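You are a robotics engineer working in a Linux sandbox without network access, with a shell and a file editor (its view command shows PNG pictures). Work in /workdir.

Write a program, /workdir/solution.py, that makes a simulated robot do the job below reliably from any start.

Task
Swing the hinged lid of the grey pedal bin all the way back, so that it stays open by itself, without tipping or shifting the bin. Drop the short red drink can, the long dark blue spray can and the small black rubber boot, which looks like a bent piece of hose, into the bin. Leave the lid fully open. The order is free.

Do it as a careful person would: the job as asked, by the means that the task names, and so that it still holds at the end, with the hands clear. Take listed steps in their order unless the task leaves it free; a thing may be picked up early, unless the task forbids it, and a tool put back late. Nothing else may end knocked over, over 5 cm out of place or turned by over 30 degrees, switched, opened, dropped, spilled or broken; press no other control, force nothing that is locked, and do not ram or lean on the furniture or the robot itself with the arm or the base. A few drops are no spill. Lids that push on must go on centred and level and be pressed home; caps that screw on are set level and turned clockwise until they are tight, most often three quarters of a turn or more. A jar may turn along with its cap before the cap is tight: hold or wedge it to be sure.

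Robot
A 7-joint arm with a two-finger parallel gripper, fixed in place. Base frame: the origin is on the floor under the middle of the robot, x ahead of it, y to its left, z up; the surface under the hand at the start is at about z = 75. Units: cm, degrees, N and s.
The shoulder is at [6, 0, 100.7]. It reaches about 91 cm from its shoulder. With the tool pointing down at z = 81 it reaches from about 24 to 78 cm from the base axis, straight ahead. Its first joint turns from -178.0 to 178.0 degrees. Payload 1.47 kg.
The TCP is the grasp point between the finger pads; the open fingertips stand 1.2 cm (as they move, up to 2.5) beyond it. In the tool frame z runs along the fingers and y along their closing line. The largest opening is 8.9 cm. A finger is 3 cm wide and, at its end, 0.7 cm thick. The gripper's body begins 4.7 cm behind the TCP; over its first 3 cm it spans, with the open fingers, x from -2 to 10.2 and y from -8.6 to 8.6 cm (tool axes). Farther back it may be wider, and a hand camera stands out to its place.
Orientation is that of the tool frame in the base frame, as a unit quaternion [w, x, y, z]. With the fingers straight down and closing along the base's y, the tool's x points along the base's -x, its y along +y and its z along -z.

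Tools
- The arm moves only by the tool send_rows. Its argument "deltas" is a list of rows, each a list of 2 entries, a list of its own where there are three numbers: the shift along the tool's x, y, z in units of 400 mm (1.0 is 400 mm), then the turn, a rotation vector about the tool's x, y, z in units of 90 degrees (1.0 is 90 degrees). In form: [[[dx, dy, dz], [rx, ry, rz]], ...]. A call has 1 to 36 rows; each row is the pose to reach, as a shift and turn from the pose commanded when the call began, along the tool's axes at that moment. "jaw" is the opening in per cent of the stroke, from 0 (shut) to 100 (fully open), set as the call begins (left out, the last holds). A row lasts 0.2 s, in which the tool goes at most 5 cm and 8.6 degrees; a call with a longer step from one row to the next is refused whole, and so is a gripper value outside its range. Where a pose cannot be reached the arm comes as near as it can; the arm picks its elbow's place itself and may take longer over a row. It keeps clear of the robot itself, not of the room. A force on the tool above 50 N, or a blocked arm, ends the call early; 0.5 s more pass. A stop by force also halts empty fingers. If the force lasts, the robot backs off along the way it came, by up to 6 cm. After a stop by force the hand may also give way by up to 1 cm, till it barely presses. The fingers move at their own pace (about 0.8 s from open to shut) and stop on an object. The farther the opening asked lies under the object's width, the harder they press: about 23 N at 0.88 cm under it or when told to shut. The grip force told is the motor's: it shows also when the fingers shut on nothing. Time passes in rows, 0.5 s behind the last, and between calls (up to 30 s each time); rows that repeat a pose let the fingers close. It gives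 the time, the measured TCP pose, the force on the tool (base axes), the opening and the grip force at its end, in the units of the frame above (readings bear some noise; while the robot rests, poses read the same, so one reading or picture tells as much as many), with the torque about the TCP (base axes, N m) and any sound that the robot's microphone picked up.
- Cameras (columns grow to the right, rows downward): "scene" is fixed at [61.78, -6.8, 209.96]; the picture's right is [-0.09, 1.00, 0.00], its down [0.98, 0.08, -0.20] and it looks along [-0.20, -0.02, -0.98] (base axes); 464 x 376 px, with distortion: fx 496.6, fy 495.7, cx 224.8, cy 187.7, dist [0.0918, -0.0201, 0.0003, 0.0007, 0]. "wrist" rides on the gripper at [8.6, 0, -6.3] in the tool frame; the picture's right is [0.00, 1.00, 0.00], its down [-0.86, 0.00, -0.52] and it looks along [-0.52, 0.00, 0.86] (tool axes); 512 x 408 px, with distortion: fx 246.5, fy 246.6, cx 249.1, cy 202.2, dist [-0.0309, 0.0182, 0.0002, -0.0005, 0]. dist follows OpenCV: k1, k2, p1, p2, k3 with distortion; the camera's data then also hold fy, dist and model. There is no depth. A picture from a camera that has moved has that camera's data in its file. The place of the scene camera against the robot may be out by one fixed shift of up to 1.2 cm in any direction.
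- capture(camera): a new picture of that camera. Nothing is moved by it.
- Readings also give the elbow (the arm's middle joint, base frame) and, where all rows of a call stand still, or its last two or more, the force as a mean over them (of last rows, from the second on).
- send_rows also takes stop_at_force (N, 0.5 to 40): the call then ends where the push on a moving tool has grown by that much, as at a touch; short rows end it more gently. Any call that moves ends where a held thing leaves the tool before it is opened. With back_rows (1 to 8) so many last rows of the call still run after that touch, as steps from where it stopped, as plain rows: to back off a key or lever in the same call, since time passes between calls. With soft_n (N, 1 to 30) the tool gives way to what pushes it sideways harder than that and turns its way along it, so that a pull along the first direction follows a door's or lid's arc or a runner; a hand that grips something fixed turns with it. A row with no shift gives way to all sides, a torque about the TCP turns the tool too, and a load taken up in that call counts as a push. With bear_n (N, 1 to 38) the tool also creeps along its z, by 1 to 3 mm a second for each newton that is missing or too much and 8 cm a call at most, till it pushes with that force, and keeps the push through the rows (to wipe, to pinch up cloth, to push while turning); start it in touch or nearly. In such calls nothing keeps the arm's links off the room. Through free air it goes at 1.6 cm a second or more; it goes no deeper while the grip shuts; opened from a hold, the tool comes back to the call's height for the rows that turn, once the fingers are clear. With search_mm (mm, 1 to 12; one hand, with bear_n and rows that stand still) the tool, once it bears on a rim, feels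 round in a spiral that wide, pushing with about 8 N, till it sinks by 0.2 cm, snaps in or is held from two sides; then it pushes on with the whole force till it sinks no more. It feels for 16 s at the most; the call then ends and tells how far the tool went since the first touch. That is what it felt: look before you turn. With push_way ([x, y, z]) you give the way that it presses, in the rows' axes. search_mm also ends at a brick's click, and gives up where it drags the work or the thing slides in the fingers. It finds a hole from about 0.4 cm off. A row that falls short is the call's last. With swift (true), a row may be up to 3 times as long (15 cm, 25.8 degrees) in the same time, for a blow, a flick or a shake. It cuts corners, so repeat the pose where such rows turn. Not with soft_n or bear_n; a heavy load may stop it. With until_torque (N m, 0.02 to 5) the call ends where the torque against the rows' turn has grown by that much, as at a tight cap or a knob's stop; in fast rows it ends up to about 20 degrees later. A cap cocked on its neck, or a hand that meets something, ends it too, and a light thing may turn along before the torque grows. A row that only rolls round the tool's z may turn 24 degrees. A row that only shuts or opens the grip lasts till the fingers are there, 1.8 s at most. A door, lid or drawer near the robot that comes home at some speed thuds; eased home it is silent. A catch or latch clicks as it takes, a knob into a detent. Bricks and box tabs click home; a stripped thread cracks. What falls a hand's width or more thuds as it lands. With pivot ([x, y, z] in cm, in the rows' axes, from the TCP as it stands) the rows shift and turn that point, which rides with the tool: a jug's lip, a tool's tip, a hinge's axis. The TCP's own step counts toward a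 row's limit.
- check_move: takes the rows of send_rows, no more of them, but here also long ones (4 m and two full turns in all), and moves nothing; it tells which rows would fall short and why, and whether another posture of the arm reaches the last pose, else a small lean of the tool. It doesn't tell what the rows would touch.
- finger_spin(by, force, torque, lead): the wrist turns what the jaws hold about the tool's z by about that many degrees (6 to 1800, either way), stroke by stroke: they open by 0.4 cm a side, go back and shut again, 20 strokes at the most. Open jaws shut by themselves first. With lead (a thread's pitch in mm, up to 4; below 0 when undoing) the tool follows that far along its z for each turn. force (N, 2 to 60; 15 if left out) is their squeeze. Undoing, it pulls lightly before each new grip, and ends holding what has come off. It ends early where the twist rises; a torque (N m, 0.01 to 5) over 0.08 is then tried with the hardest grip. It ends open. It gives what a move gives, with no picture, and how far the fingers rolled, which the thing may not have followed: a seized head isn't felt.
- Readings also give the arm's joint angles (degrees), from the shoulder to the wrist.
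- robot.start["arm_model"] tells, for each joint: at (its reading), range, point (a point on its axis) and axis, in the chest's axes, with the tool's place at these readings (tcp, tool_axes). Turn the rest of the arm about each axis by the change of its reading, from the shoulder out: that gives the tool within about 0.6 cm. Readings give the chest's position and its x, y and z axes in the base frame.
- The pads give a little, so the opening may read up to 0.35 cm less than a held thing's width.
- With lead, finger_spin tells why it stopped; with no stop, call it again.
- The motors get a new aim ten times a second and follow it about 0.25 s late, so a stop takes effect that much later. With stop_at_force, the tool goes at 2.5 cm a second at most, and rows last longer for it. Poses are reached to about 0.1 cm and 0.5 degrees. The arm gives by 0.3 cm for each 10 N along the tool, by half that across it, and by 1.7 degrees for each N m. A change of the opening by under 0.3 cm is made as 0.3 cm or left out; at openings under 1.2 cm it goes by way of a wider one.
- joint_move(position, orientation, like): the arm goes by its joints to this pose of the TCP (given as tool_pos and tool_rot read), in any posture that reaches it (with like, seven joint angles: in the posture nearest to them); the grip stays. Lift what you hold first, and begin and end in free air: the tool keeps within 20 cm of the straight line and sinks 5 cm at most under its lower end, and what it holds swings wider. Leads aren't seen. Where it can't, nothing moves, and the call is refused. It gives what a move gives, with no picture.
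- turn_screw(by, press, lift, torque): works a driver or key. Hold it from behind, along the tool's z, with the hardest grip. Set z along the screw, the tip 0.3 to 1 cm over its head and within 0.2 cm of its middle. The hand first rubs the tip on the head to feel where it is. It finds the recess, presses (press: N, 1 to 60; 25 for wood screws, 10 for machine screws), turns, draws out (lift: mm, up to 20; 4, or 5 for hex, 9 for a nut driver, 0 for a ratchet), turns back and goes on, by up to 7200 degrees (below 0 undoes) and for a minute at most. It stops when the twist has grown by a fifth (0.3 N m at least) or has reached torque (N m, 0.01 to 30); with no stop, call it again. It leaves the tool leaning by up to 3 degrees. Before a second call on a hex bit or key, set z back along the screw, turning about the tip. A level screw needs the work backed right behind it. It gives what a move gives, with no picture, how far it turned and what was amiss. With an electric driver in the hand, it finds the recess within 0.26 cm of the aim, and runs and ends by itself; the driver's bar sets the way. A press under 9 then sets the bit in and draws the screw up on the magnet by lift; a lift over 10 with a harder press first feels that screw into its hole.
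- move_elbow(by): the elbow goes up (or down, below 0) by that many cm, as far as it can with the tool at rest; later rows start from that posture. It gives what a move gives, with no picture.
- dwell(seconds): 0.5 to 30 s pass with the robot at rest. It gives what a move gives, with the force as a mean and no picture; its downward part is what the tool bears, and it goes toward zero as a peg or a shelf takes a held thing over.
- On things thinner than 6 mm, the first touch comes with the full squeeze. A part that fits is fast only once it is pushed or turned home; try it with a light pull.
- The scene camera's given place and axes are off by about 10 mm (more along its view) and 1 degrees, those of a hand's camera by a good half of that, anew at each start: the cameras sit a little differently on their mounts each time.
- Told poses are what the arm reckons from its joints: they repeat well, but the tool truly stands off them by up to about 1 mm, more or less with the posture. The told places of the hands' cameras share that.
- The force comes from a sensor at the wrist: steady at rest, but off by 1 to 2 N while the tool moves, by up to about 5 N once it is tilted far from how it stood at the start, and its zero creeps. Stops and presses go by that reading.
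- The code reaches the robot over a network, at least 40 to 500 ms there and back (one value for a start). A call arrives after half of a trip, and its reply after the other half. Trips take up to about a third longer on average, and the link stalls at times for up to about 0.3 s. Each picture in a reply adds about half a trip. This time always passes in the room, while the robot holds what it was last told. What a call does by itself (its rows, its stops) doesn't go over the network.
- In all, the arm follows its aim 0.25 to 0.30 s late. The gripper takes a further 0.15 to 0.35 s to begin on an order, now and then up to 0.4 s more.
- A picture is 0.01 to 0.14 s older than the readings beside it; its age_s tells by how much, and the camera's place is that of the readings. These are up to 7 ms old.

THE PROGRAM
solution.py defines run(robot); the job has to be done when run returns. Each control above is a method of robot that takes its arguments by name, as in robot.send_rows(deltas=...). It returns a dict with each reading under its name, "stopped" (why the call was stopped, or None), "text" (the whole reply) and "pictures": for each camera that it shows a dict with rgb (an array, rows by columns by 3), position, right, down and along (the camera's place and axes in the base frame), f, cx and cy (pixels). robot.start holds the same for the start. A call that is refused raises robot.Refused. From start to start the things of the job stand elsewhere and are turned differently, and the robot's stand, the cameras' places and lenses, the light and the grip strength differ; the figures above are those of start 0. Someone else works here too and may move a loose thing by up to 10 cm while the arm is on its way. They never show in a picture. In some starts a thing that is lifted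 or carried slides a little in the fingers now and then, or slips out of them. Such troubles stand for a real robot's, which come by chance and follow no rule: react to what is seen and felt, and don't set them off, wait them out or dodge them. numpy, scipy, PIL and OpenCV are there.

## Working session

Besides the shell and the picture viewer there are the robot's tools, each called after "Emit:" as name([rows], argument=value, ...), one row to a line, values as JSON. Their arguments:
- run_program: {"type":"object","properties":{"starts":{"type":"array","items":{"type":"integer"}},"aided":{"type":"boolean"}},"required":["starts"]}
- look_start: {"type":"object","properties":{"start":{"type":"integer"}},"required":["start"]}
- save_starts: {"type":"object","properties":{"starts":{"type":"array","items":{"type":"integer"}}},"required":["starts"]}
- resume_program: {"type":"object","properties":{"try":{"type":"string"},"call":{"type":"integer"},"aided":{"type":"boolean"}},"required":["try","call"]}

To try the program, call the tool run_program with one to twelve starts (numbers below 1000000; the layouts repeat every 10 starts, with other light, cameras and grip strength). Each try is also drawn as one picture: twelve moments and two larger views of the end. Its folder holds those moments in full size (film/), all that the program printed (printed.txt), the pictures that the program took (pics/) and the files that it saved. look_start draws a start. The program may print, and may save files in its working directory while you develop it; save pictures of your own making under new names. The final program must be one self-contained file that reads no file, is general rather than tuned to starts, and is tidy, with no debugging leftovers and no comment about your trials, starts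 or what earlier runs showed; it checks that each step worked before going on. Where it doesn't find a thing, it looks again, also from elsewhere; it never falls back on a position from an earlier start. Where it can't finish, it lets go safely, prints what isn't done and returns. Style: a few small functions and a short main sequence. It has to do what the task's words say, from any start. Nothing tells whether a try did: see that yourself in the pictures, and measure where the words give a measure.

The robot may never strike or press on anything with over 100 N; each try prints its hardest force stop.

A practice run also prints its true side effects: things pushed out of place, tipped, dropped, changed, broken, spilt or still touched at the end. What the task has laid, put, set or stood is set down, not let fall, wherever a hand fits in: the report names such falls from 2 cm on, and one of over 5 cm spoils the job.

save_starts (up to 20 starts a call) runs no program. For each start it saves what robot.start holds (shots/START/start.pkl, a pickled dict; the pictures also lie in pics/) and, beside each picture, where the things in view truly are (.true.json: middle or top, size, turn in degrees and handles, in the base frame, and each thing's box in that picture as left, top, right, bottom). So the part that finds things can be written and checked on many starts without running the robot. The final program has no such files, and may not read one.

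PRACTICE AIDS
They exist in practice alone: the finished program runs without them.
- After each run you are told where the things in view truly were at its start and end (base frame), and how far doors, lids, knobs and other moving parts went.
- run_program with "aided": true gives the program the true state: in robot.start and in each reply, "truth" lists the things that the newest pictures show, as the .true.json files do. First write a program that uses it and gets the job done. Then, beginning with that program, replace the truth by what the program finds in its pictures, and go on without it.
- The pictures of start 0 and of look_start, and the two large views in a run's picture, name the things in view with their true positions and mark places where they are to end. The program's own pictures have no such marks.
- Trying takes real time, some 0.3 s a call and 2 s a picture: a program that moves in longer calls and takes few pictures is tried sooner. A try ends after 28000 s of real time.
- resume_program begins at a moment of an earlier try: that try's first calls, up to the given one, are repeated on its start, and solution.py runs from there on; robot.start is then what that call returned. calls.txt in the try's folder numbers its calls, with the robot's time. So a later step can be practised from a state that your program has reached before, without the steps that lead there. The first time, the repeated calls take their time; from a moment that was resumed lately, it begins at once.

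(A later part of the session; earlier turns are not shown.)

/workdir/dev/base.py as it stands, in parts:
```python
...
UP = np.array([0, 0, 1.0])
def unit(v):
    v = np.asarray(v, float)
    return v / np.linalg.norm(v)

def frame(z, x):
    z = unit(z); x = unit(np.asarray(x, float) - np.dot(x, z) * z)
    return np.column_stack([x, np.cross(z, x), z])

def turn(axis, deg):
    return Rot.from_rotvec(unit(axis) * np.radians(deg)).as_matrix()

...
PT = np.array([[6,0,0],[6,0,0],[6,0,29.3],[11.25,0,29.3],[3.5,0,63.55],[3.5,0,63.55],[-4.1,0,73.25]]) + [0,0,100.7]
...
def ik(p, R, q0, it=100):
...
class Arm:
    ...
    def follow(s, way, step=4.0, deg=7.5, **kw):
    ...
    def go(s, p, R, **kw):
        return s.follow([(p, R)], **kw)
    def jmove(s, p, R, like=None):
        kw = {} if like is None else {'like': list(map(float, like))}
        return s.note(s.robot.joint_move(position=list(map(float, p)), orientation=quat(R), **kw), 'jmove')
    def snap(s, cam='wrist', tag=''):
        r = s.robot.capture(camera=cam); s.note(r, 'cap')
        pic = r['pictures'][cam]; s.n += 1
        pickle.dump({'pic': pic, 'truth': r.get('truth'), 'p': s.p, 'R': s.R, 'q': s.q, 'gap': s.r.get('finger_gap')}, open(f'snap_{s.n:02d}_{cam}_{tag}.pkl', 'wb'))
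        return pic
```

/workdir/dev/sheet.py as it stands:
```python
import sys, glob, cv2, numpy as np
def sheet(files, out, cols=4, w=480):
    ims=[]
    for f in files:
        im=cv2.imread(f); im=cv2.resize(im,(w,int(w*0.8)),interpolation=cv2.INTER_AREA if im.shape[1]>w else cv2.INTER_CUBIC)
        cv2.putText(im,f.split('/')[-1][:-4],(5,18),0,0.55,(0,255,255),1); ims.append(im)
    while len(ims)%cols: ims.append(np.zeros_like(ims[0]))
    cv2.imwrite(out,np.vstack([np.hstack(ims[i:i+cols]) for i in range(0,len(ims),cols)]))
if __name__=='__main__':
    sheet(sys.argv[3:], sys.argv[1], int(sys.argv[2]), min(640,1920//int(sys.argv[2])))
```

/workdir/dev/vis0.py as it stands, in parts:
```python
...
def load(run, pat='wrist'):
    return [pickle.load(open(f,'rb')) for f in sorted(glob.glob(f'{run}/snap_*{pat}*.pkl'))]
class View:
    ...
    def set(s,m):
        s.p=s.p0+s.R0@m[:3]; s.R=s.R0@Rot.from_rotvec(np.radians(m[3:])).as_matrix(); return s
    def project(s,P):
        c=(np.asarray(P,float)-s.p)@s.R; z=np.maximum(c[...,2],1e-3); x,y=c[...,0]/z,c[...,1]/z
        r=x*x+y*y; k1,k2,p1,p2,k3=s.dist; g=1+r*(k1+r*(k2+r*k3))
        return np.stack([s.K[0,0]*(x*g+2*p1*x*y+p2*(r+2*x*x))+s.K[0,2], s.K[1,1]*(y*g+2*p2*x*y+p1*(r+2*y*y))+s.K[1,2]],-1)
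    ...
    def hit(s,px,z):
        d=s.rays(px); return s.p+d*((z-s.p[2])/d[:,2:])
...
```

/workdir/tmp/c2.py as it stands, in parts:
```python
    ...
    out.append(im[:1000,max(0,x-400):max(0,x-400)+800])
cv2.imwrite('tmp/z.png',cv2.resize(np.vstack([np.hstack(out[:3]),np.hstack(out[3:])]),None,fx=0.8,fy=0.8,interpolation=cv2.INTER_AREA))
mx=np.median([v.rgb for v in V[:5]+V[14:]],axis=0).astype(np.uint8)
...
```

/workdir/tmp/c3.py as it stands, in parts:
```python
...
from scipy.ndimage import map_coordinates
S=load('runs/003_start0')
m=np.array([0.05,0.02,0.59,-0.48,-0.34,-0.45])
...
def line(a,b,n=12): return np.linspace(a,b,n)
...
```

```bash
cd /workdir && cat > dev/e3.py <<'E'
def run(robot):
    a = Arm(robot)
    L = a.truth['pedal bin lid']; piv = np.array(L['pivot']); ax = unit(L['axis'])
    u = np.cross(ax, UP); v = ax; C = (piv - 12.5 * u) * [1, 1, 0]
    def aim(pitch, d=u):
        z = np.cos(np.radians(pitch)) * d - np.sin(np.radians(pitch)) * UP
        return frame(z, UP + d)
    def to(p, R, sw=0):
        az = np.degrees(np.arctan2(p[1], p[0] - 6))
        q, ok = ik(p, R, [az - sw, -20, sw, 100, 0, 60, 0])
        if ok: a.jmove(p, R, q)
        return ok
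    d = unit(C - [6, 0, 0])
    to(C - 22 * d + 124 * UP, aim(38, d)); a.snap(tag='bin'); a.snap('scene')
    to(C - 22 * u + 116 * UP, aim(25)); a.snap(tag='bin'); a.snap('scene')
    def hook(deg, r, pitch):
        R = aim(pitch); t = np.radians(deg)
        tip = piv - r * np.cos(t) * u + r * np.sin(t) * UP
        return tip - R @ [1.4, 0, 2.5], R
    a.follow([hook(-5, 31, 10)], jaw=0); a.snap(tag='hook')
    a.follow([hook(-5, 25.6, 10)], step=1)
    a.follow([hook(d, np.interp(d, [8, 20], [25.6, 24.5]), 10 - d / 9) for d in range(-4, 89, 4)])
    out = []
    for dg in (89, 90, 91, 92, 92.5, 93, 93.5, 94, 94.5, 95, 95.5):
        a.follow([hook(dg, 24.5, 0)], step=0.4)
        r = robot.dwell(seconds=0.5); a.snap('scene' if dg in (90, 95.5) else 'wrist') if dg in (90, 93, 93.5, 94, 95.5) else None
        out.append((dg, round(float((a.p - piv) @ u), 2), round(float(np.array(r['force']) @ u), 2), r['ft_torque'], a.truth['pedal bin lid']['now'], a.truth['pedal bin lid']['pivot']))
    a.go(a.p - 14 * u, a.R, jaw=100); a.snap(tag='open'); print(a.truth['pedal bin lid'])
    to(C - 14 * u + 134 * UP, aim(20)); a.snap(tag='open')
    to(C - 22 * u + 124 * UP, aim(38)); a.snap(tag='open')
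    rng = np.random.default_rng(int(abs(a.robot.start['pictures']['scene']['f'])))
    to(C - 25 * u + 30 * v + 120 * UP, aim(50)); a.snap(tag='wide')
    for k in range(7):
        p = C + rng.uniform(-15, 5) * u + rng.uniform(36, 55) * v + rng.uniform(92, 105) * UP
        d = unit((p - [6, 0, 0]) * [1, 1, 0])
        R = turn(d, rng.uniform(-35, 35)) @ aim(rng.uniform(35, 90), d) @ turn(UP, rng.uniform(-90, 90))
        if to(p, R, rng.uniform(-50, 20)): a.snap('scene')
    for o in out: print(o)
E
cat dev/base.py dev/e3.py > solution.py
```

```text
(no output)
```

Emit:
run_program(starts=[6,13,4,9], aided=true)

```text
start 6: the program ran to its end; ended at 70 s after 59 calls; force stops 0; side effects: none; picture: runs/004_start6/film.png
truly, at the start (base frame, cm): pedal bin lid middle [59.9, -15.0, 111.3], turned to -0.0 degrees (shut 0.0, open 94.0); drink can middle [57.4, 13.2, 78.2], turned 36.0 degrees; bent boot middle [65.5, 41.4, 76.4], turned -178.0 degrees; spray can middle [80.0, 10.3, 77.8], turned -148.0 degrees
truly, at the end (base frame, cm): pedal bin lid middle [74.8, -15.0, 122.4], turned to 94.0 degrees (shut 0.0, open 94.0); drink can middle [57.4, 13.2, 78.2], turned 36.0 degrees; waste bin top [60.1, -14.9, 77.4], turned -90.0 degrees; bent boot middle [65.5, 41.4, 76.4], turned -178.0 degrees; spray can middle [80.0, 10.3, 77.8], turned -148.0 degrees; casing middle [71.2, 59.0, 75.9], turned -95.0 degrees; casing middle [75.5, 68.0, 75.9], turned -65.0 degrees; switch contact middle [93.6, 45.5, 75.7], turned 137.0 degrees; switch contact middle [93.8, 48.2, 76.7], turned 29.0 degrees; basin middle [96.6, 46.3, 81.0], turned -90.0 degrees; switch contact middle [92.7, 53.8, 75.8], turned -12.0 degrees; casing middle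 [70.0, 72.5, 75.9], turned -125.0 degrees; switch contact middle [97.0, 48.5, 77.6], turned -83.0 degrees; switch contact middle [97.8, 42.1, 76.4], turned 58.0 degrees; switch contact middle [93.6, 56.1, 75.7], turned 127.0 degrees; switch contact middle [97.7, 50.0, 77.7], turned -139.0 degrees
truly, parts that move: pedal bin lid turns from 0 (shut) to 94 (open) degrees: -0 at the start, -0 to 94 on the way, 94 at the end; pedal turns from 0 (shut) to 6 (open) degrees: -0 at the start, -0 to -0 on the way, -0 at the end
.88 stop=None pics=[] ["joints allow a turn about the tool's z of: [340.0, -230.0]"]
{'name': 'pedal bin lid', 'centre': [74.8, -15.0, 122.4], 'handles': [[74.6, -15.0, 136.0]], 'moves': 'turns', 'axis': [0.01, 1.0, 0.0], 'pivot': [72.6, -15.0, 109.9], 'now': 94.0, 'shut_open': [0.0, 94.0]}
jmove t=48.4 p=[ 45.97 -14.98 133.95] z=[ 0.94  0.   -0.34] q=[ -4. -44. -16. 127.  20.  30. -32.] F=[0.0, -0.2, -0.5] gap=8.88 stop=None pics=[] []
jmove t=49.8 p=[ 37.94 -14.98 123.98] z=[ 0.79  0.   -0.61] q=[-14. -55. -15. 136.  12.  51. -31.] F=[-0.3, -0.2, -0.2] gap=8.88 stop=None pics=[] []
jmove t=52.0 p=[ 34.98  15.06 120.02] z=[ 0.65  0.   -0.76] q=[ 18. -54.  13. 135.  -8.  63.  31.] F=[0.0, -0.2, -0.2] gap=8.88 stop=None pics=[] []
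jmove t=54.3 p=[60.75 22.5  95.41] z=[ 0.71 -0.11 -0.69] q=[ 47.   8. -22. 123. -67.  23.   9.] F=[-0.1, -0.7, -0.6] gap=8.88 stop=None pics=[] []
jmove t=55.9 p=[48.32 21.52 96.55] z=[ 0.47  0.08 -0.88] q=[ 57. -15. -28. 141. -34.  30.  -4.] F=[-0.1, -0.3, -0.3] gap=8.88 stop=None pics=[] []
jmove t=58.6 p=[49.82 33.46 94.03] z=[ 0.49  0.67 -0.56] q=[ 136.  -26. -102.  146.   -3.  -23.  -71.] F=[-0.5, 0.1, -0.5] gap=8.88 stop=None pics=[] []
jmove t=62.0 p=[59.12 34.35 93.61] z=[ 0.7   0.39 -0.6 ] q=[ 46.  18. -12. 130.   7. -21.  53.] F=[0.3, -0.8, 0.0] gap=8.88 stop=None pics=[] []
jmove t=64.7 p=[ 48.92  27.81 101.21] z=[ 0.06  0.54 -0.84] q=[ 72.  -7. -47. 123.  30.  48. -35.] F=[-0.1, 0.0, -0.3] gap=8.88 stop=None pics=[] []
jmove t=67.6 p=[48.98 34.68 97.08] z=[ 0.54  0.02 -0.84] q=[ 16.   2.  29. 123. -40.  36.  59.] F=[0.0, -0.4, -0.5] gap=8.88 stop=None pics=[] []
jmove t=69.5 p=[60.76 38.1  92.13] z=[ 0.2   0.22 -0.96] q=[29. 29.  6. 91.  2. 44. 35.] F=[-0.5, 0.0, -0.5] gap=8.88 stop=None pics=[] []
(89, -3.0, 0.1, [0.02, -0.04, 0.01], 89.3, [72.5, -15.0, 109.9])
(90, -2.49, -0.1, [0.03, -0.05, 0.03], 90.4, [72.5, -15.0, 109.9])
(91, -2.05, 0.1, [0.03, -0.05, 0.02], 91.7, [72.5, -15.0, 109.9])
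(92, -1.65, -0.1, [0.03, -0.06, 0.0], 93.6, [72.5, -15.0, 109.9])
(92.5, -1.41, 0.1, [0.03, -0.05, 0.01], 94.0, [72.5, -15.0, 109.9])
(93, -1.22, -0.1, [0.01, -0.03, 0.05], 94.0, [72.5, -15.0, 109.9])
(93.5, -1.13, -3.6, [0.03, 0.04, 0.05], 94.0, [72.5, -15.0, 109.9])
(94, -0.85, -5.7, [0.04, 0.07, 0.08], 94.0, [72.7, -15.0, 109.9])
(94.5, -0.55, -5.8, [0.03, 0.07, 0.03], 94.0, [72.9, -15.0, 109.9])
(95, -0.38, -5.8, [0.02, 0.11, 0.06], 94.0, [73.0, -15.0, 109.9])
(95.5, -0.14, -5.9, [0.02, 0.1, 0.06], 94.0, [73.1, -15.0, 109.9])

start 13: the program ran to its end; ended at 64 s after 59 calls; force stops 0; side effects: none; picture: runs/004_start13/film.png
truly, at the start (base frame, cm): pedal bin lid middle [54.9, -25.0, 111.3], turned to -0.0 degrees (shut 0.0, open 94.0); drink can middle [46.9, 4.8, 78.2], turned -8.0 degrees; bent boot middle [42.6, 25.6, 76.4], turned 153.0 degrees; spray can middle [71.0, 5.7, 77.8], turned 178.0 degrees
truly, at the end (base frame, cm): pedal bin lid middle [69.8, -25.0, 122.4], turned to 94.0 degrees (shut 0.0, open 94.0); drink can middle [46.9, 4.8, 78.2], turned -8.0 degrees; waste bin top [55.0, -25.1, 77.4], turned -90.0 degrees; bent boot middle [42.6, 25.6, 76.4], turned 153.0 degrees; spray can middle [71.0, 5.7, 77.8], turned 178.0 degrees; casing middle [66.2, 49.0, 75.9], turned -95.0 degrees; casing middle [70.5, 58.0, 75.9], turned -65.0 degrees
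truly, parts that move: pedal bin lid turns from 0 (shut) to 94 (open) degrees: -0 at the start, -0 to 94 on the way, 94 at the end; pedal turns from 0 (shut) to 6 (open) degrees: -0 at the start, -0 to -0 on the way, -0 at the end
p=8.87 stop=None pics=[] ["joints allow a turn about the tool's z of: [270.0, -200.0]"]
{'name': 'pedal bin lid', 'centre': [69.8, -25.0, 122.4], 'handles': [[69.6, -25.0, 136.0]], 'moves': 'turns', 'axis': [0.0, 1.0, 0.0], 'pivot': [67.5, -25.0, 109.9], 'now': 94.0, 'shut_open': [0.0, 94.0]}
jmove t=45.4 p=[ 41.03 -25.   134.  ] z=[ 0.94  0.   -0.34] q=[ -9. -42. -27. 120.  29.  42. -50.] F=[-0.3, 0.3, 0.3] gap=8.87 stop=None pics=[] []
jmove t=46.6 p=[ 32.97 -24.96 124.  ] z=[ 0.79 -0.   -0.61] q=[-24. -48. -24. 128.  21.  60. -52.] F=[-0.3, 0.7, -0.2] gap=8.87 stop=None pics=[] []
jmove t=48.7 p=[ 29.99   5.04 119.99] z=[ 0.64 -0.   -0.76] q=[  8. -72.   6. 141.  -3.  72.  12.] F=[-0.7, 0.3, -0.3] gap=8.87 stop=None pics=[] []
jmove t=50.6 p=[47.14 18.05 97.84] z=[ 0.26  0.51 -0.82] q=[ 28. -18. -11. 143.  38.  36. -37.] F=[0.0, -0.2, -0.2] gap=8.87 stop=None pics=[] []
jmove t=52.1 p=[47.58 18.19 96.08] z=[ 0.31  0.44 -0.84] q=[ 41. -18. -21. 146.  27.  26. -58.] F=[-0.3, 0.0, -0.3] gap=8.87 stop=None pics=[] []
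jmove t=54.1 p=[53.57 17.54 95.41] z=[ 0.02  0.2  -0.98] q=[ 40.   5. -25. 115.  15.  57.   0.] F=[0.0, 0.4, -0.1] gap=8.87 stop=None pics=[] []
jmove t=57.0 p=[57.73 26.47 95.29] z=[-0.24  0.51 -0.83] q=[  46.   32.  -42.   87.   53.   86. -106.] F=[0.5, 0.1, -0.3] gap=8.87 stop=None pics=[] []
jmove t=59.4 p=[59.18 24.74 94.42] z=[ 0.27  0.44 -0.86] q=[ 18.  10.   3. 118.  36.  32. -28.] F=[-0.1, 0.2, -0.2] gap=8.87 stop=None pics=[] []
jmove t=61.3 p=[42.02 24.68 98.63] z=[ 0.1   0.59 -0.8 ] q=[ 69. -27. -42. 144.  19.  35. -73.] F=[-0.2, -0.3, -0.2] gap=8.87 stop=None pics=[] []
jmove t=64.4 p=[46.01 24.23 92.06] z=[ 0.11 -0.03 -0.99] q=[ 62.  -0. -29. 127.  -7.  49.  41.] F=[-0.2, 0.2, 0.0] gap=8.87 stop=None pics=[] []
(89, -2.96, -0.5, [0.12, 0.13, 0.07], 89.3, [67.5, -25.0, 109.9])
(90, -2.45, -0.6, [0.12, 0.11, 0.04], 90.5, [67.5, -25.0, 109.9])
(91, -2.1, -0.3, [0.12, 0.09, 0.01], 91.4, [67.5, -25.0, 109.9])
(92, -1.69, -0.2, [0.12, 0.12, 0.03], 93.8, [67.5, -25.0, 109.9])
(92.5, -1.42, -0.6, [0.13, 0.08, -0.01], 94.0, [67.5, -25.0, 109.9])
(93, -1.17, -0.7, [0.12, 0.1, 0.06], 94.0, [67.5, -25.0, 109.9])
(93.5, -1.12, -4.0, [0.12, 0.15, 0.07], 94.0, [67.5, -25.0, 109.9])
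(94, -0.89, -6.2, [0.13, 0.22, 0.02], 94.0, [67.6, -25.0, 109.9])
(94.5, -0.59, -6.2, [0.12, 0.19, -0.01], 94.0, [67.8, -25.0, 109.9])
(95, -0.37, -5.9, [0.12, 0.19, 0.08], 94.0, [68.0, -24.9, 109.9])
(95.5, -0.11, -6.0, [0.12, 0.2, 0.07], 94.0, [68.1, -24.9, 109.9])

start 4: the program crashed; ended at 0 s after 1 calls; force stops 0; side effects: waste bin lid was not taken as far as it goes; picture: runs/004_start4/film.png
truly, at the start (base frame, cm): pedal bin lid middle [28.2, -56.5, 111.3], turned to -0.0 degrees (shut 0.0, open 94.0); drink can middle [44.8, -25.6, 78.2], turned -111.0 degrees; bent boot middle [63.1, -20.9, 76.4], turned 111.0 degrees; spray can middle [58.1, -57.2, 77.8], turned 136.0 degrees
truly, at the end (base frame, cm): pedal bin lid middle [28.2, -56.5, 111.3], turned to -0.0 degrees (shut 0.0, open 94.0); drink can middle [44.8, -25.6, 78.2], turned -111.0 degrees; bent boot middle [63.1, -20.9, 76.4], turned 111.0 degrees; spray can middle [58.1, -57.2, 77.8], turned 136.0 degrees
truly, parts that move: pedal bin lid turns from 0 (shut) to 94 (open) degrees: -0 at the start, -0 to -0 on the way, -0 at the end
start t=0.0 p=[ 32.49   3.38 122.93] z=[ 0.  0. -1.] q=[  50.  -35.  -22.  100.  -13.  113. -154.] F=[0.0, 0.0, 0.0] gap=8.89 stop=None pics=['scene', 'wrist'] []
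Traceback (most recent call last):
  File "solution.py", line 98, in run
    to(C - 22 * d + 124 * UP, aim(38, d)); a.snap(tag='bin'); a.snap('scene')
    ~~^^^^^^^^^^^^^^^^^^^^^^^^^^^^^^^^^^^
  File "solution.py", line 95, in to
    if ok: a.jmove(p, R, q)
           ~~~~~~~^^^^^^^^^
  File "solution.py", line 79, in jmove
    return s.note(s.robot.joint_move(position=list(map(float, p)), orientation=quat(R), **kw), 'jmove')
                  ~~~~~~~~~~~~~~~~~~^^^^^^^^^^^^^^^^^^^^^^^^^^^^^^^^^^^^^^^^^^^^^^^^^^^^^^^^^
Refused: it found no way there; nothing moved

start 9: the program crashed; ended at 80 s after 54 calls; force stops 0; side effects: none; picture: runs/004_start9/film.png
truly, at the start (base frame, cm): pedal bin lid middle [60.0, 24.7, 111.3], turned to -0.0 degrees (shut 0.0, open 94.0); drink can middle [44.8, 38.0, 78.2], turned 71.0 degrees; bent boot middle [27.9, 55.7, 76.4], turned -82.0 degrees; spray can middle [62.2, 51.9, 77.8], turned 41.0 degrees
truly, at the end (base frame, cm): pedal bin lid middle [70.6, 35.2, 122.4], turned to 94.0 degrees (shut 0.0, open 94.0); drink can middle [44.8, 38.0, 78.2], turned 71.0 degrees; waste bin top [60.1, 24.8, 77.4], turned -45.0 degrees; bent boot middle [27.9, 55.7, 76.4], turned -82.0 degrees; spray can middle [62.2, 51.9, 77.8], turned 41.0 degrees; casing middle [15.7, 85.0, 75.9], turned -50.0 degrees; terminal middle [37.2, 90.6, 75.7], turned 96.0 degrees; terminal middle [39.9, 90.4, 75.9], turned -10.0 degrees; terminal middle [35.3, 91.2, 75.7], turned 152.0 degrees; switch contact middle [41.1, 91.2, 75.7], turned -178.0 degrees; basin middle [42.6, 94.0, 81.0], turned -45.0 degrees; switch contact middle [38.8, 93.0, 76.0], turned -69.0 degrees; switch contact middle [39.3, 93.4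, 76.7], turned 74.0 degrees; switch contact middle [46.5, 91.9, 76.4], turned 103.0 degrees; pedal bin middle [60.1, 24.8, 92.2], turned -45.0 degrees; terminal middle [49.1, 90.9, 75.7], turned -45.0 degrees
truly, parts that move: pedal bin lid turns from 0 (shut) to 94 (open) degrees: -0 at the start, -0 to 94 on the way, 94 at the end; pedal turns from 0 (shut) to 6 (open) degrees: -0 at the start, -0 to -0 on the way, -0 at the end
.7, 0.4] gap=0.0 stop=None pics=[] ["joints allow a turn about the tool's z of: [280.0, -210.0]"]
rows t=55.2 p=[ 58.99  23.71 132.87] z=[0.7  0.71 0.  ] q=[101. -39. -57. 120.  24. -10. -56.] F=[-0.9, -1.5, 0.0] gap=8.83 stop=None pics=[] ["joints allow a turn about the tool's z of: [280.0, -210.0]"]
{'name': 'pedal bin lid', 'centre': [70.6, 35.2, 122.4], 'handles': [[70.4, 35.0, 136.0]], 'moves': 'turns', 'axis': [-0.7, 0.71, 0.0], 'pivot': [69.0, 33.6, 109.9], 'now': 94.0, 'shut_open': [0.0, 94.0]}
jmove t=58.2 p=[ 50.15  14.92 133.98] z=[ 0.66  0.66 -0.34] q=[ 42. -37. -22. 120.  28.  33. -44.] F=[-1.0, -1.5, 0.0] gap=8.83 stop=None pics=[] []
jmove t=60.5 p=[ 44.5    9.17 123.95] z=[ 0.56  0.56 -0.61] q=[ 28. -45. -19. 130.  18.  51. -42.] F=[-0.4, -1.0, -0.1] gap=8.83 stop=None pics=[] []
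jmove t=63.5 p=[ 21.13  28.34 120.  ] z=[ 0.45  0.45 -0.77] q=[ 55. -57.   9. 137.  -4.  61.  18.] F=[-0.6, -1.0, 0.1] gap=8.83 stop=None pics=[] []
jmove t=66.8 p=[ 21.84  48.89 103.93] z=[ 0.44  0.25 -0.86] q=[ 81.  -8.  -1. 121. -31.  50. -52.] F=[-0.4, -0.7, 0.0] gap=8.83 stop=None pics=[] []
jmove t=70.6 p=[ 31.68  54.59 103.83] z=[-0.13  0.75 -0.65] q=[122.   9. -68. 115.  69.  42. -38.] F=[0.0, -0.8, -0.4] gap=8.83 stop=None pics=[] []
jmove t=73.6 p=[14.59 56.74 98.63] z=[ 0.04  0.2  -0.98] q=[103.  11. -23. 104.   5.  53. -82.] F=[-0.3, -0.4, 0.0] gap=8.83 stop=None pics=[] []
jmove t=78.5 p=[32.46 55.82 96.06] z=[ 0.21  0.42 -0.88] q=[ 70.  12.  -5. 114.   1.  26.  71.] F=[-0.5, -1.0, 0.2] gap=8.83 stop=None pics=[] []
Traceback (most recent call last):
  File "solution.py", line 121, in run
    if to(p, R, rng.uniform(-50, 20)): a.snap('scene')
       ~~^^^^^^^^^^^^^^^^^^^^^^^^^^^^
  File "solution.py", line 95, in to
    if ok: a.jmove(p, R, q)
           ~~~~~~~^^^^^^^^^
  File "solution.py", line 79, in jmove
    return s.note(s.robot.joint_move(position=list(map(float, p)), orientation=quat(R), **kw), 'jmove')
                  ~~~~~~~~~~~~~~~~~~^^^^^^^^^^^^^^^^^^^^^^^^^^^^^^^^^^^^^^^^^^^^^^^^^^^^^^^^^
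Refused: it found no way there; nothing moved
```

Emit:
save_starts(starts=[20,21,22,23,24,25,26,27,28,29,30,31,32,33,34,35,36,37,38,39])

```text
shots/20: start.pkl, pics/000_scene.true.json, pics/000_wrist.true.json
shots/21: start.pkl, pics/000_scene.true.json, pics/000_wrist.true.json
shots/22: start.pkl, pics/000_scene.true.json, pics/000_wrist.true.json
shots/23: start.pkl, pics/000_scene.true.json, pics/000_wrist.true.json
shots/24: start.pkl, pics/000_scene.true.json, pics/000_wrist.true.json
shots/25: start.pkl, pics/000_scene.true.json, pics/000_wrist.true.json
shots/26: start.pkl, pics/000_scene.true.json, pics/000_wrist.true.json
shots/27: start.pkl, pics/000_scene.true.json, pics/000_wrist.true.json
shots/28: start.pkl, pics/000_scene.true.json, pics/000_wrist.true.json
shots/29: start.pkl, pics/000_scene.true.json, pics/000_wrist.true.json
shots/30: start.pkl, pics/000_scene.true.json, pics/000_wrist.true.json
shots/31: start.pkl, pics/000_scene.true.json, pics/000_wrist.true.json
shots/32: start.pkl, pics/000_scene.true.json, pics/000_wrist.true.json
shots/33: start.pkl, pics/000_scene.true.json, pics/000_wrist.true.json
shots/34: start.pkl, pics/000_scene.true.json, pics/000_wrist.true.json
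shots/35: start.pkl, pics/000_scene.true.json, pics/000_wrist.true.json
shots/36: start.pkl, pics/000_scene.true.json, pics/000_wrist.true.json
shots/37: start.pkl, pics/000_scene.true.json, pics/000_wrist.true.json
shots/38: start.pkl, pics/000_scene.true.json, pics/000_wrist.true.json
shots/39: start.pkl, pics/000_scene.true.json, pics/000_wrist.true.json
```

Emit:
save_starts(starts=[40,41,42,43,44,45,46,47,48,49,50,51,52,53,54,55,56,57,58,59])

```text
shots/40: start.pkl, pics/000_scene.true.json, pics/000_wrist.true.json
shots/41: start.pkl, pics/000_scene.true.json, pics/000_wrist.true.json
shots/42: start.pkl, pics/000_scene.true.json, pics/000_wrist.true.json
shots/43: start.pkl, pics/000_scene.true.json, pics/000_wrist.true.json
shots/44: start.pkl, pics/000_scene.true.json, pics/000_wrist.true.json
shots/45: start.pkl, pics/000_scene.true.json, pics/000_wrist.true.json
shots/46: start.pkl, pics/000_scene.true.json, pics/000_wrist.true.json
shots/47: start.pkl, pics/000_scene.true.json, pics/000_wrist.true.json
shots/48: start.pkl, pics/000_scene.true.json, pics/000_wrist.true.json
shots/49: start.pkl, pics/000_scene.true.json, pics/000_wrist.true.json
shots/50: start.pkl, pics/000_scene.true.json, pics/000_wrist.true.json
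shots/51: start.pkl, pics/000_scene.true.json, pics/000_wrist.true.json
shots/52: start.pkl, pics/000_scene.true.json, pics/000_wrist.true.json
shots/53: start.pkl, pics/000_scene.true.json, pics/000_wrist.true.json
shots/54: start.pkl, pics/000_scene.true.json, pics/000_wrist.true.json
shots/55: start.pkl, pics/000_scene.true.json, pics/000_wrist.true.json
shots/56: start.pkl, pics/000_scene.true.json, pics/000_wrist.true.json
shots/57: start.pkl, pics/000_scene.true.json, pics/000_wrist.true.json
shots/58: start.pkl, pics/000_scene.true.json, pics/000_wrist.true.json
shots/59: start.pkl, pics/000_scene.true.json, pics/000_wrist.true.json
```

Emit:
save_starts(starts=[60,61,62,63,64,65,66,67,68,69,70,71,72,73,74,75,76,77,78,79])

```text
shots/60: start.pkl, pics/000_scene.true.json, pics/000_wrist.true.json
shots/61: start.pkl, pics/000_scene.true.json, pics/000_wrist.true.json
shots/62: start.pkl, pics/000_scene.true.json, pics/000_wrist.true.json
shots/63: start.pkl, pics/000_scene.true.json, pics/000_wrist.true.json
shots/64: start.pkl, pics/000_scene.true.json, pics/000_wrist.true.json
shots/65: start.pkl, pics/000_scene.true.json, pics/000_wrist.true.json
shots/66: start.pkl, pics/000_scene.true.json, pics/000_wrist.true.json
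shots/67: start.pkl, pics/000_scene.true.json, pics/000_wrist.true.json
shots/68: start.pkl, pics/000_scene.true.json, pics/000_wrist.true.json
shots/69: start.pkl, pics/000_scene.true.json, pics/000_wrist.true.json
shots/70: start.pkl, pics/000_scene.true.json, pics/000_wrist.true.json
shots/71: start.pkl, pics/000_scene.true.json, pics/000_wrist.true.json
shots/72: start.pkl, pics/000_scene.true.json, pics/000_wrist.true.json
shots/73: start.pkl, pics/000_scene.true.json, pics/000_wrist.true.json
shots/74: start.pkl, pics/000_scene.true.json, pics/000_wrist.true.json
shots/75: start.pkl, pics/000_scene.true.json, pics/000_wrist.true.json
shots/76: start.pkl, pics/000_scene.true.json, pics/000_wrist.true.json
shots/77: start.pkl, pics/000_scene.true.json, pics/000_wrist.true.json
shots/78: start.pkl, pics/000_scene.true.json, pics/000_wrist.true.json
shots/79: start.pkl, pics/000_scene.true.json, pics/000_wrist.true.json
```

Emit:
save_starts(starts=[80,81,82,83,84,85,86,87,88,89,90,91,92,93,94,95,96,97,98,99])

```text
shots/80: start.pkl, pics/000_scene.true.json, pics/000_wrist.true.json
shots/81: start.pkl, pics/000_scene.true.json, pics/000_wrist.true.json
shots/82: start.pkl, pics/000_scene.true.json, pics/000_wrist.true.json
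shots/83: start.pkl, pics/000_scene.true.json, pics/000_wrist.true.json
shots/84: start.pkl, pics/000_scene.true.json, pics/000_wrist.true.json
shots/85: start.pkl, pics/000_scene.true.json, pics/000_wrist.true.json
shots/86: start.pkl, pics/000_scene.true.json, pics/000_wrist.true.json
shots/87: start.pkl, pics/000_scene.true.json, pics/000_wrist.true.json
shots/88: start.pkl, pics/000_scene.true.json, pics/000_wrist.true.json
shots/89: start.pkl, pics/000_scene.true.json, pics/000_wrist.true.json
shots/90: start.pkl, pics/000_scene.true.json, pics/000_wrist.true.json
shots/91: start.pkl, pics/000_scene.true.json, pics/000_wrist.true.json
shots/92: start.pkl, pics/000_scene.true.json, pics/000_wrist.true.json
shots/93: start.pkl, pics/000_scene.true.json, pics/000_wrist.true.json
shots/94: start.pkl, pics/000_scene.true.json, pics/000_wrist.true.json
shots/95: start.pkl, pics/000_scene.true.json, pics/000_wrist.true.json
shots/96: start.pkl, pics/000_scene.true.json, pics/000_wrist.true.json
shots/97: start.pkl, pics/000_scene.true.json, pics/000_wrist.true.json
shots/98: start.pkl, pics/000_scene.true.json, pics/000_wrist.true.json
shots/99: start.pkl, pics/000_scene.true.json, pics/000_wrist.true.json
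```

```bash
cd /workdir && cat > tmp/pole.py <<'E'
exec(open('dev/base.py').read()); exec(open('dev/vis0.py').read())
k=464/480; k2=376/385
for s,px in ((0,(331,48)),(1,(868-480,319)),(2,(1353-960,349)),(3,(1850-1440,265)),(6,(1202-960,481-385)),(7,(1800-1440,550-385)),(8,(32,1056-770)),(9,(862-480,1086-770))):
    d=pickle.load(open(f'shots/{s}/start.pkl','rb')); v=View(d['pictures']['scene'])
    print(s, v.hit([px[0]*k,px[1]*k2],76))
E
python3 tmp/pole.py; python3 dev/sheet.py tmp/s.png 5 runs/004_start6/pics/*scene.png runs/004_start9/pics/*scene.png | true
```

```text
0 [[-9.94 14.67 76.  ]]
1 [[-7.01 13.64 76.  ]]
2 [[-11.02  20.86  76.  ]]
3 [[-10.07  16.63  76.  ]]
6 [[-7.23 16.46 76.  ]]
7 [[-9.95 13.19 76.  ]]
8 [[-9.48 16.04 76.  ]]
9 [[-8.9  17.43 76.  ]]
```

View /workdir/tmp/s.png

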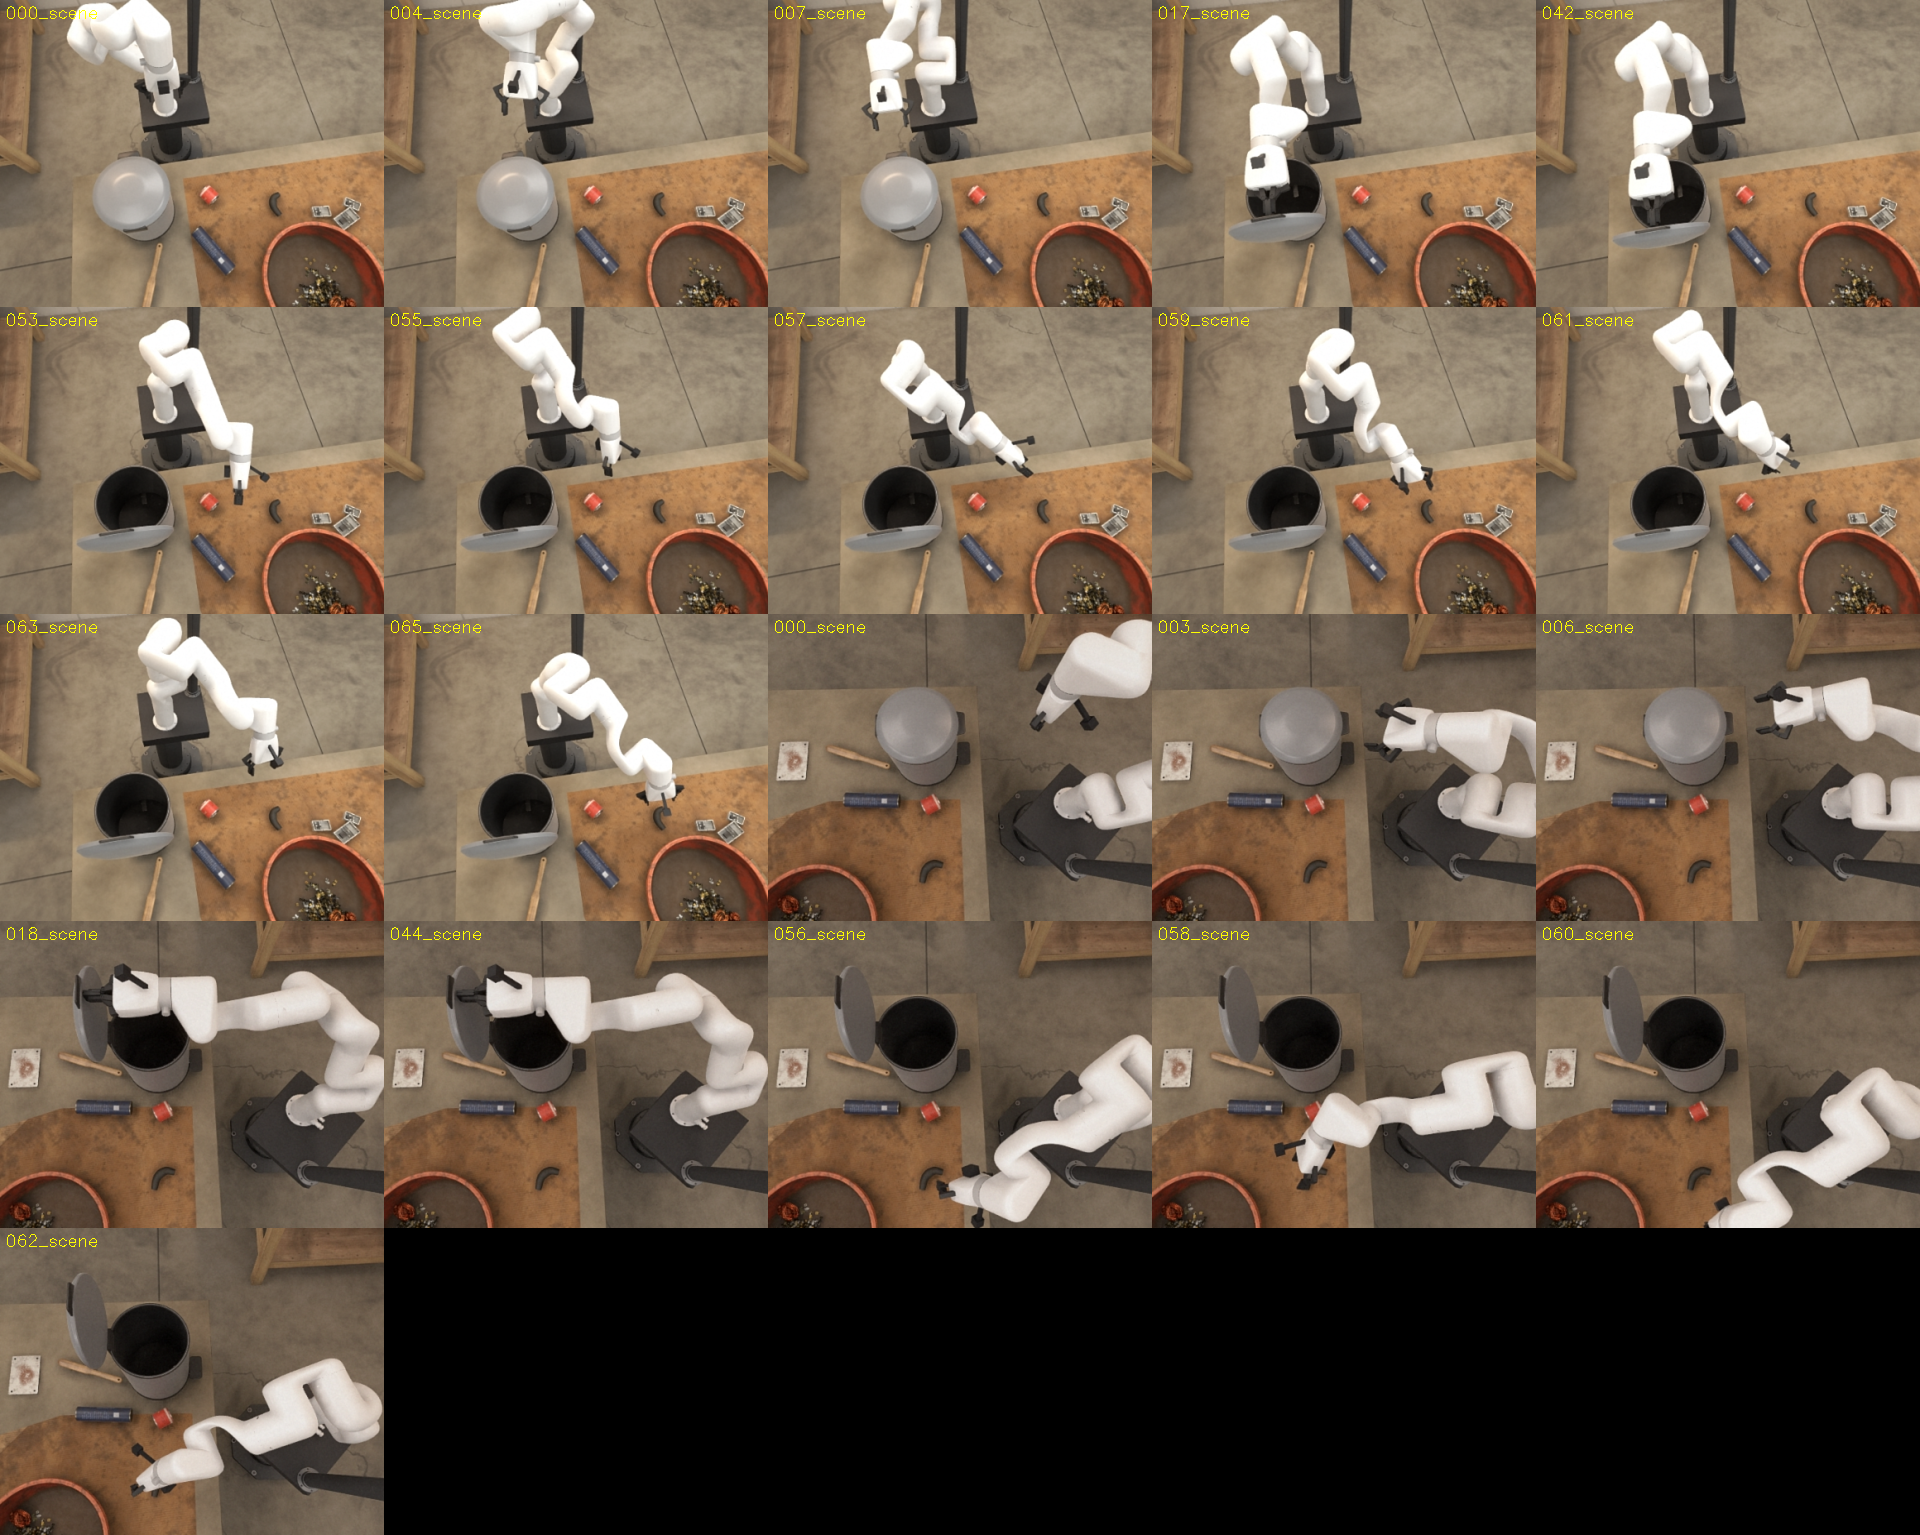

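```bash
cd /workdir && cat > tmp/carve.py <<'E'
exec(open('dev/base.py').read()); exec(open('dev/vis0.py').read())
from scipy.ndimage import map_coordinates, distance_transform_edt as edt
def links(q):
    R = np.eye(3); t = np.zeros(3); out=[]
    for j in range(7):
        c, s = np.cos(np.radians(q[j])), np.sin(np.radians(q[j]))
        r = np.array([[c,-s,0],[s,c,0],[0,0,1]]) if j % 2 == 0 else np.array([[c,0,s],[0,1,0],[-s,0,c]])
        t = t + R @ (PT[j] - r @ PT[j]); R = R @ r; out.append((R,t))
    return out
data=[]
for run in ('runs/003_start0','runs/004_start6','runs/004_start13','runs/004_start9'):
    S=load(run,'scene')
    ims=np.array([s['pic']['rgb'] for s in S]).astype(float)
    grp=[]
    for s,im in zip(S,ims):
        g=im.min(2); thr=np.percentile(g,98)*0.66
        m=((g>thr)|((g>thr*0.72)&(im[...,2]>0.9*im[...,0])&(g-ims.min(3).min(0)>12))).astype(np.uint8)
        m=cv2.morphologyEx(m,cv2.MORPH_OPEN,np.ones((3,3))); m=cv2.morphologyEx(m,cv2.MORPH_CLOSE,np.ones((5,5)))
        grp.append((View(s['pic']),links(s['q']),edt(m)-edt(1-m),s))
    data.append(grp)
Z=np.array([0,0,100.7])
SPH=[(0,6,0,-6,5),(1,6,0,0,5),(1,6,0,25,4.6),(2,11.25,0,29.3,4.5),(3,3.5,0,44,4),(3,3.5,0,48,4),(5,3.5,0,63.55,4),(5,-4.1,0,66,3.8),(6,-4.1,0,72,3.7),(6,-4.1,0,78,3)]
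def score(m,grp):
    tot=[]
    for v,L,sd,_ in grp:
        v.set(m); P=np.array([L[j][0]@(np.array([x,y,z])+Z)+L[j][1] for j,x,y,z,r in SPH]); px=v.project(P)
        rad=np.array([s[4] for s in SPH])*v.K[0,0]/((P-v.p)@v.R[:,2])
        ok=(px>10).all(1)&(px<[454,366]).all(1)
        tot+=list(np.minimum(map_coordinates(sd,px[ok,::-1].T,order=1)-rad[ok],0)**2)
    return np.mean(np.minimum(tot,60))+0.05*(m**2).sum()
for grp in data:
    r=minimize(score,np.zeros(6),args=(grp,),method='Powell'); score(r.x,grp); print(r.x,r.fun)
pickle.dump([[ (v.pic,v.p,v.R,s['q']) for v,L,sd,s in g] for g in data],open('tmp/armviews.pkl','wb'))
xs=np.arange(-16,24,0.5); ys=np.arange(-18,18,0.5)
rows=[]
for j,z0,z1 in ((1,-8,28),(2,16,38),(3,20,52),(4,42,70),(5,56,76),(6,70,90)):
    zs=np.arange(z0,z1,0.5); G=np.stack(np.meshgrid(xs,ys,zs,indexing='ij'),-1); bad=np.zeros(G.shape[:3]); n=np.zeros_like(bad)
    for grp in data:
        for v,L,sd,_ in grp:
            px=v.project((G+Z)@L[j][0].T+L[j][1]); d=map_coordinates(sd,[px[...,1],px[...,0]],order=0,cval=np.nan)
            n+=np.isfinite(d); bad+=d<-1.5
    occ=(bad<=0.13*n)&(n>8)
    def draw(m,a,b):
        im=cv2.resize((m.T[::-1]*160+40).astype(np.uint8),None,fx=4,fy=4,interpolation=0); im=cv2.cvtColor(im,8)
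        for t in range(-20,100,5):
            if a[0]<=t<=a[-1]: x=int((t-a[0])*8); cv2.line(im,(x,0),(x,999),(0,160,0) if t else (0,0,255)); cv2.putText(im,str(t),(x+1,10),0,0.35,(0,255,255))
            if b[0]<=t<=b[-1]: y=int((b[-1]-t)*8); cv2.line(im,(0,y),(999,y),(0,160,0)); cv2.putText(im,str(t),(1,y),0,0.35,(0,255,255))
        return cv2.copyMakeBorder(im,0,300-im.shape[0],0,10,0)
    rows.append(np.hstack([draw(occ.any(1),xs,zs),draw(occ.any(0),ys,zs)]))
cv2.imwrite('tmp/z.png',np.vstack([np.hstack(rows[:3]),np.hstack(rows[3:])]))
E
python3 tmp/carve.py
```

```text
[ 1.41  1.22 -0.79  0.05 -0.51  1.11] 12.71246179315172
[ 1.32 -1.44 -1.35 -0.92 -0.77  0.81] 6.834531276004774
[ 1.96  0.42  1.15 -0.95 -0.44 -1.1 ] 15.30672470280584
[ 0.36  0.05  1.98 -0.77 -0.54 -0.64] 11.71538676910856
```

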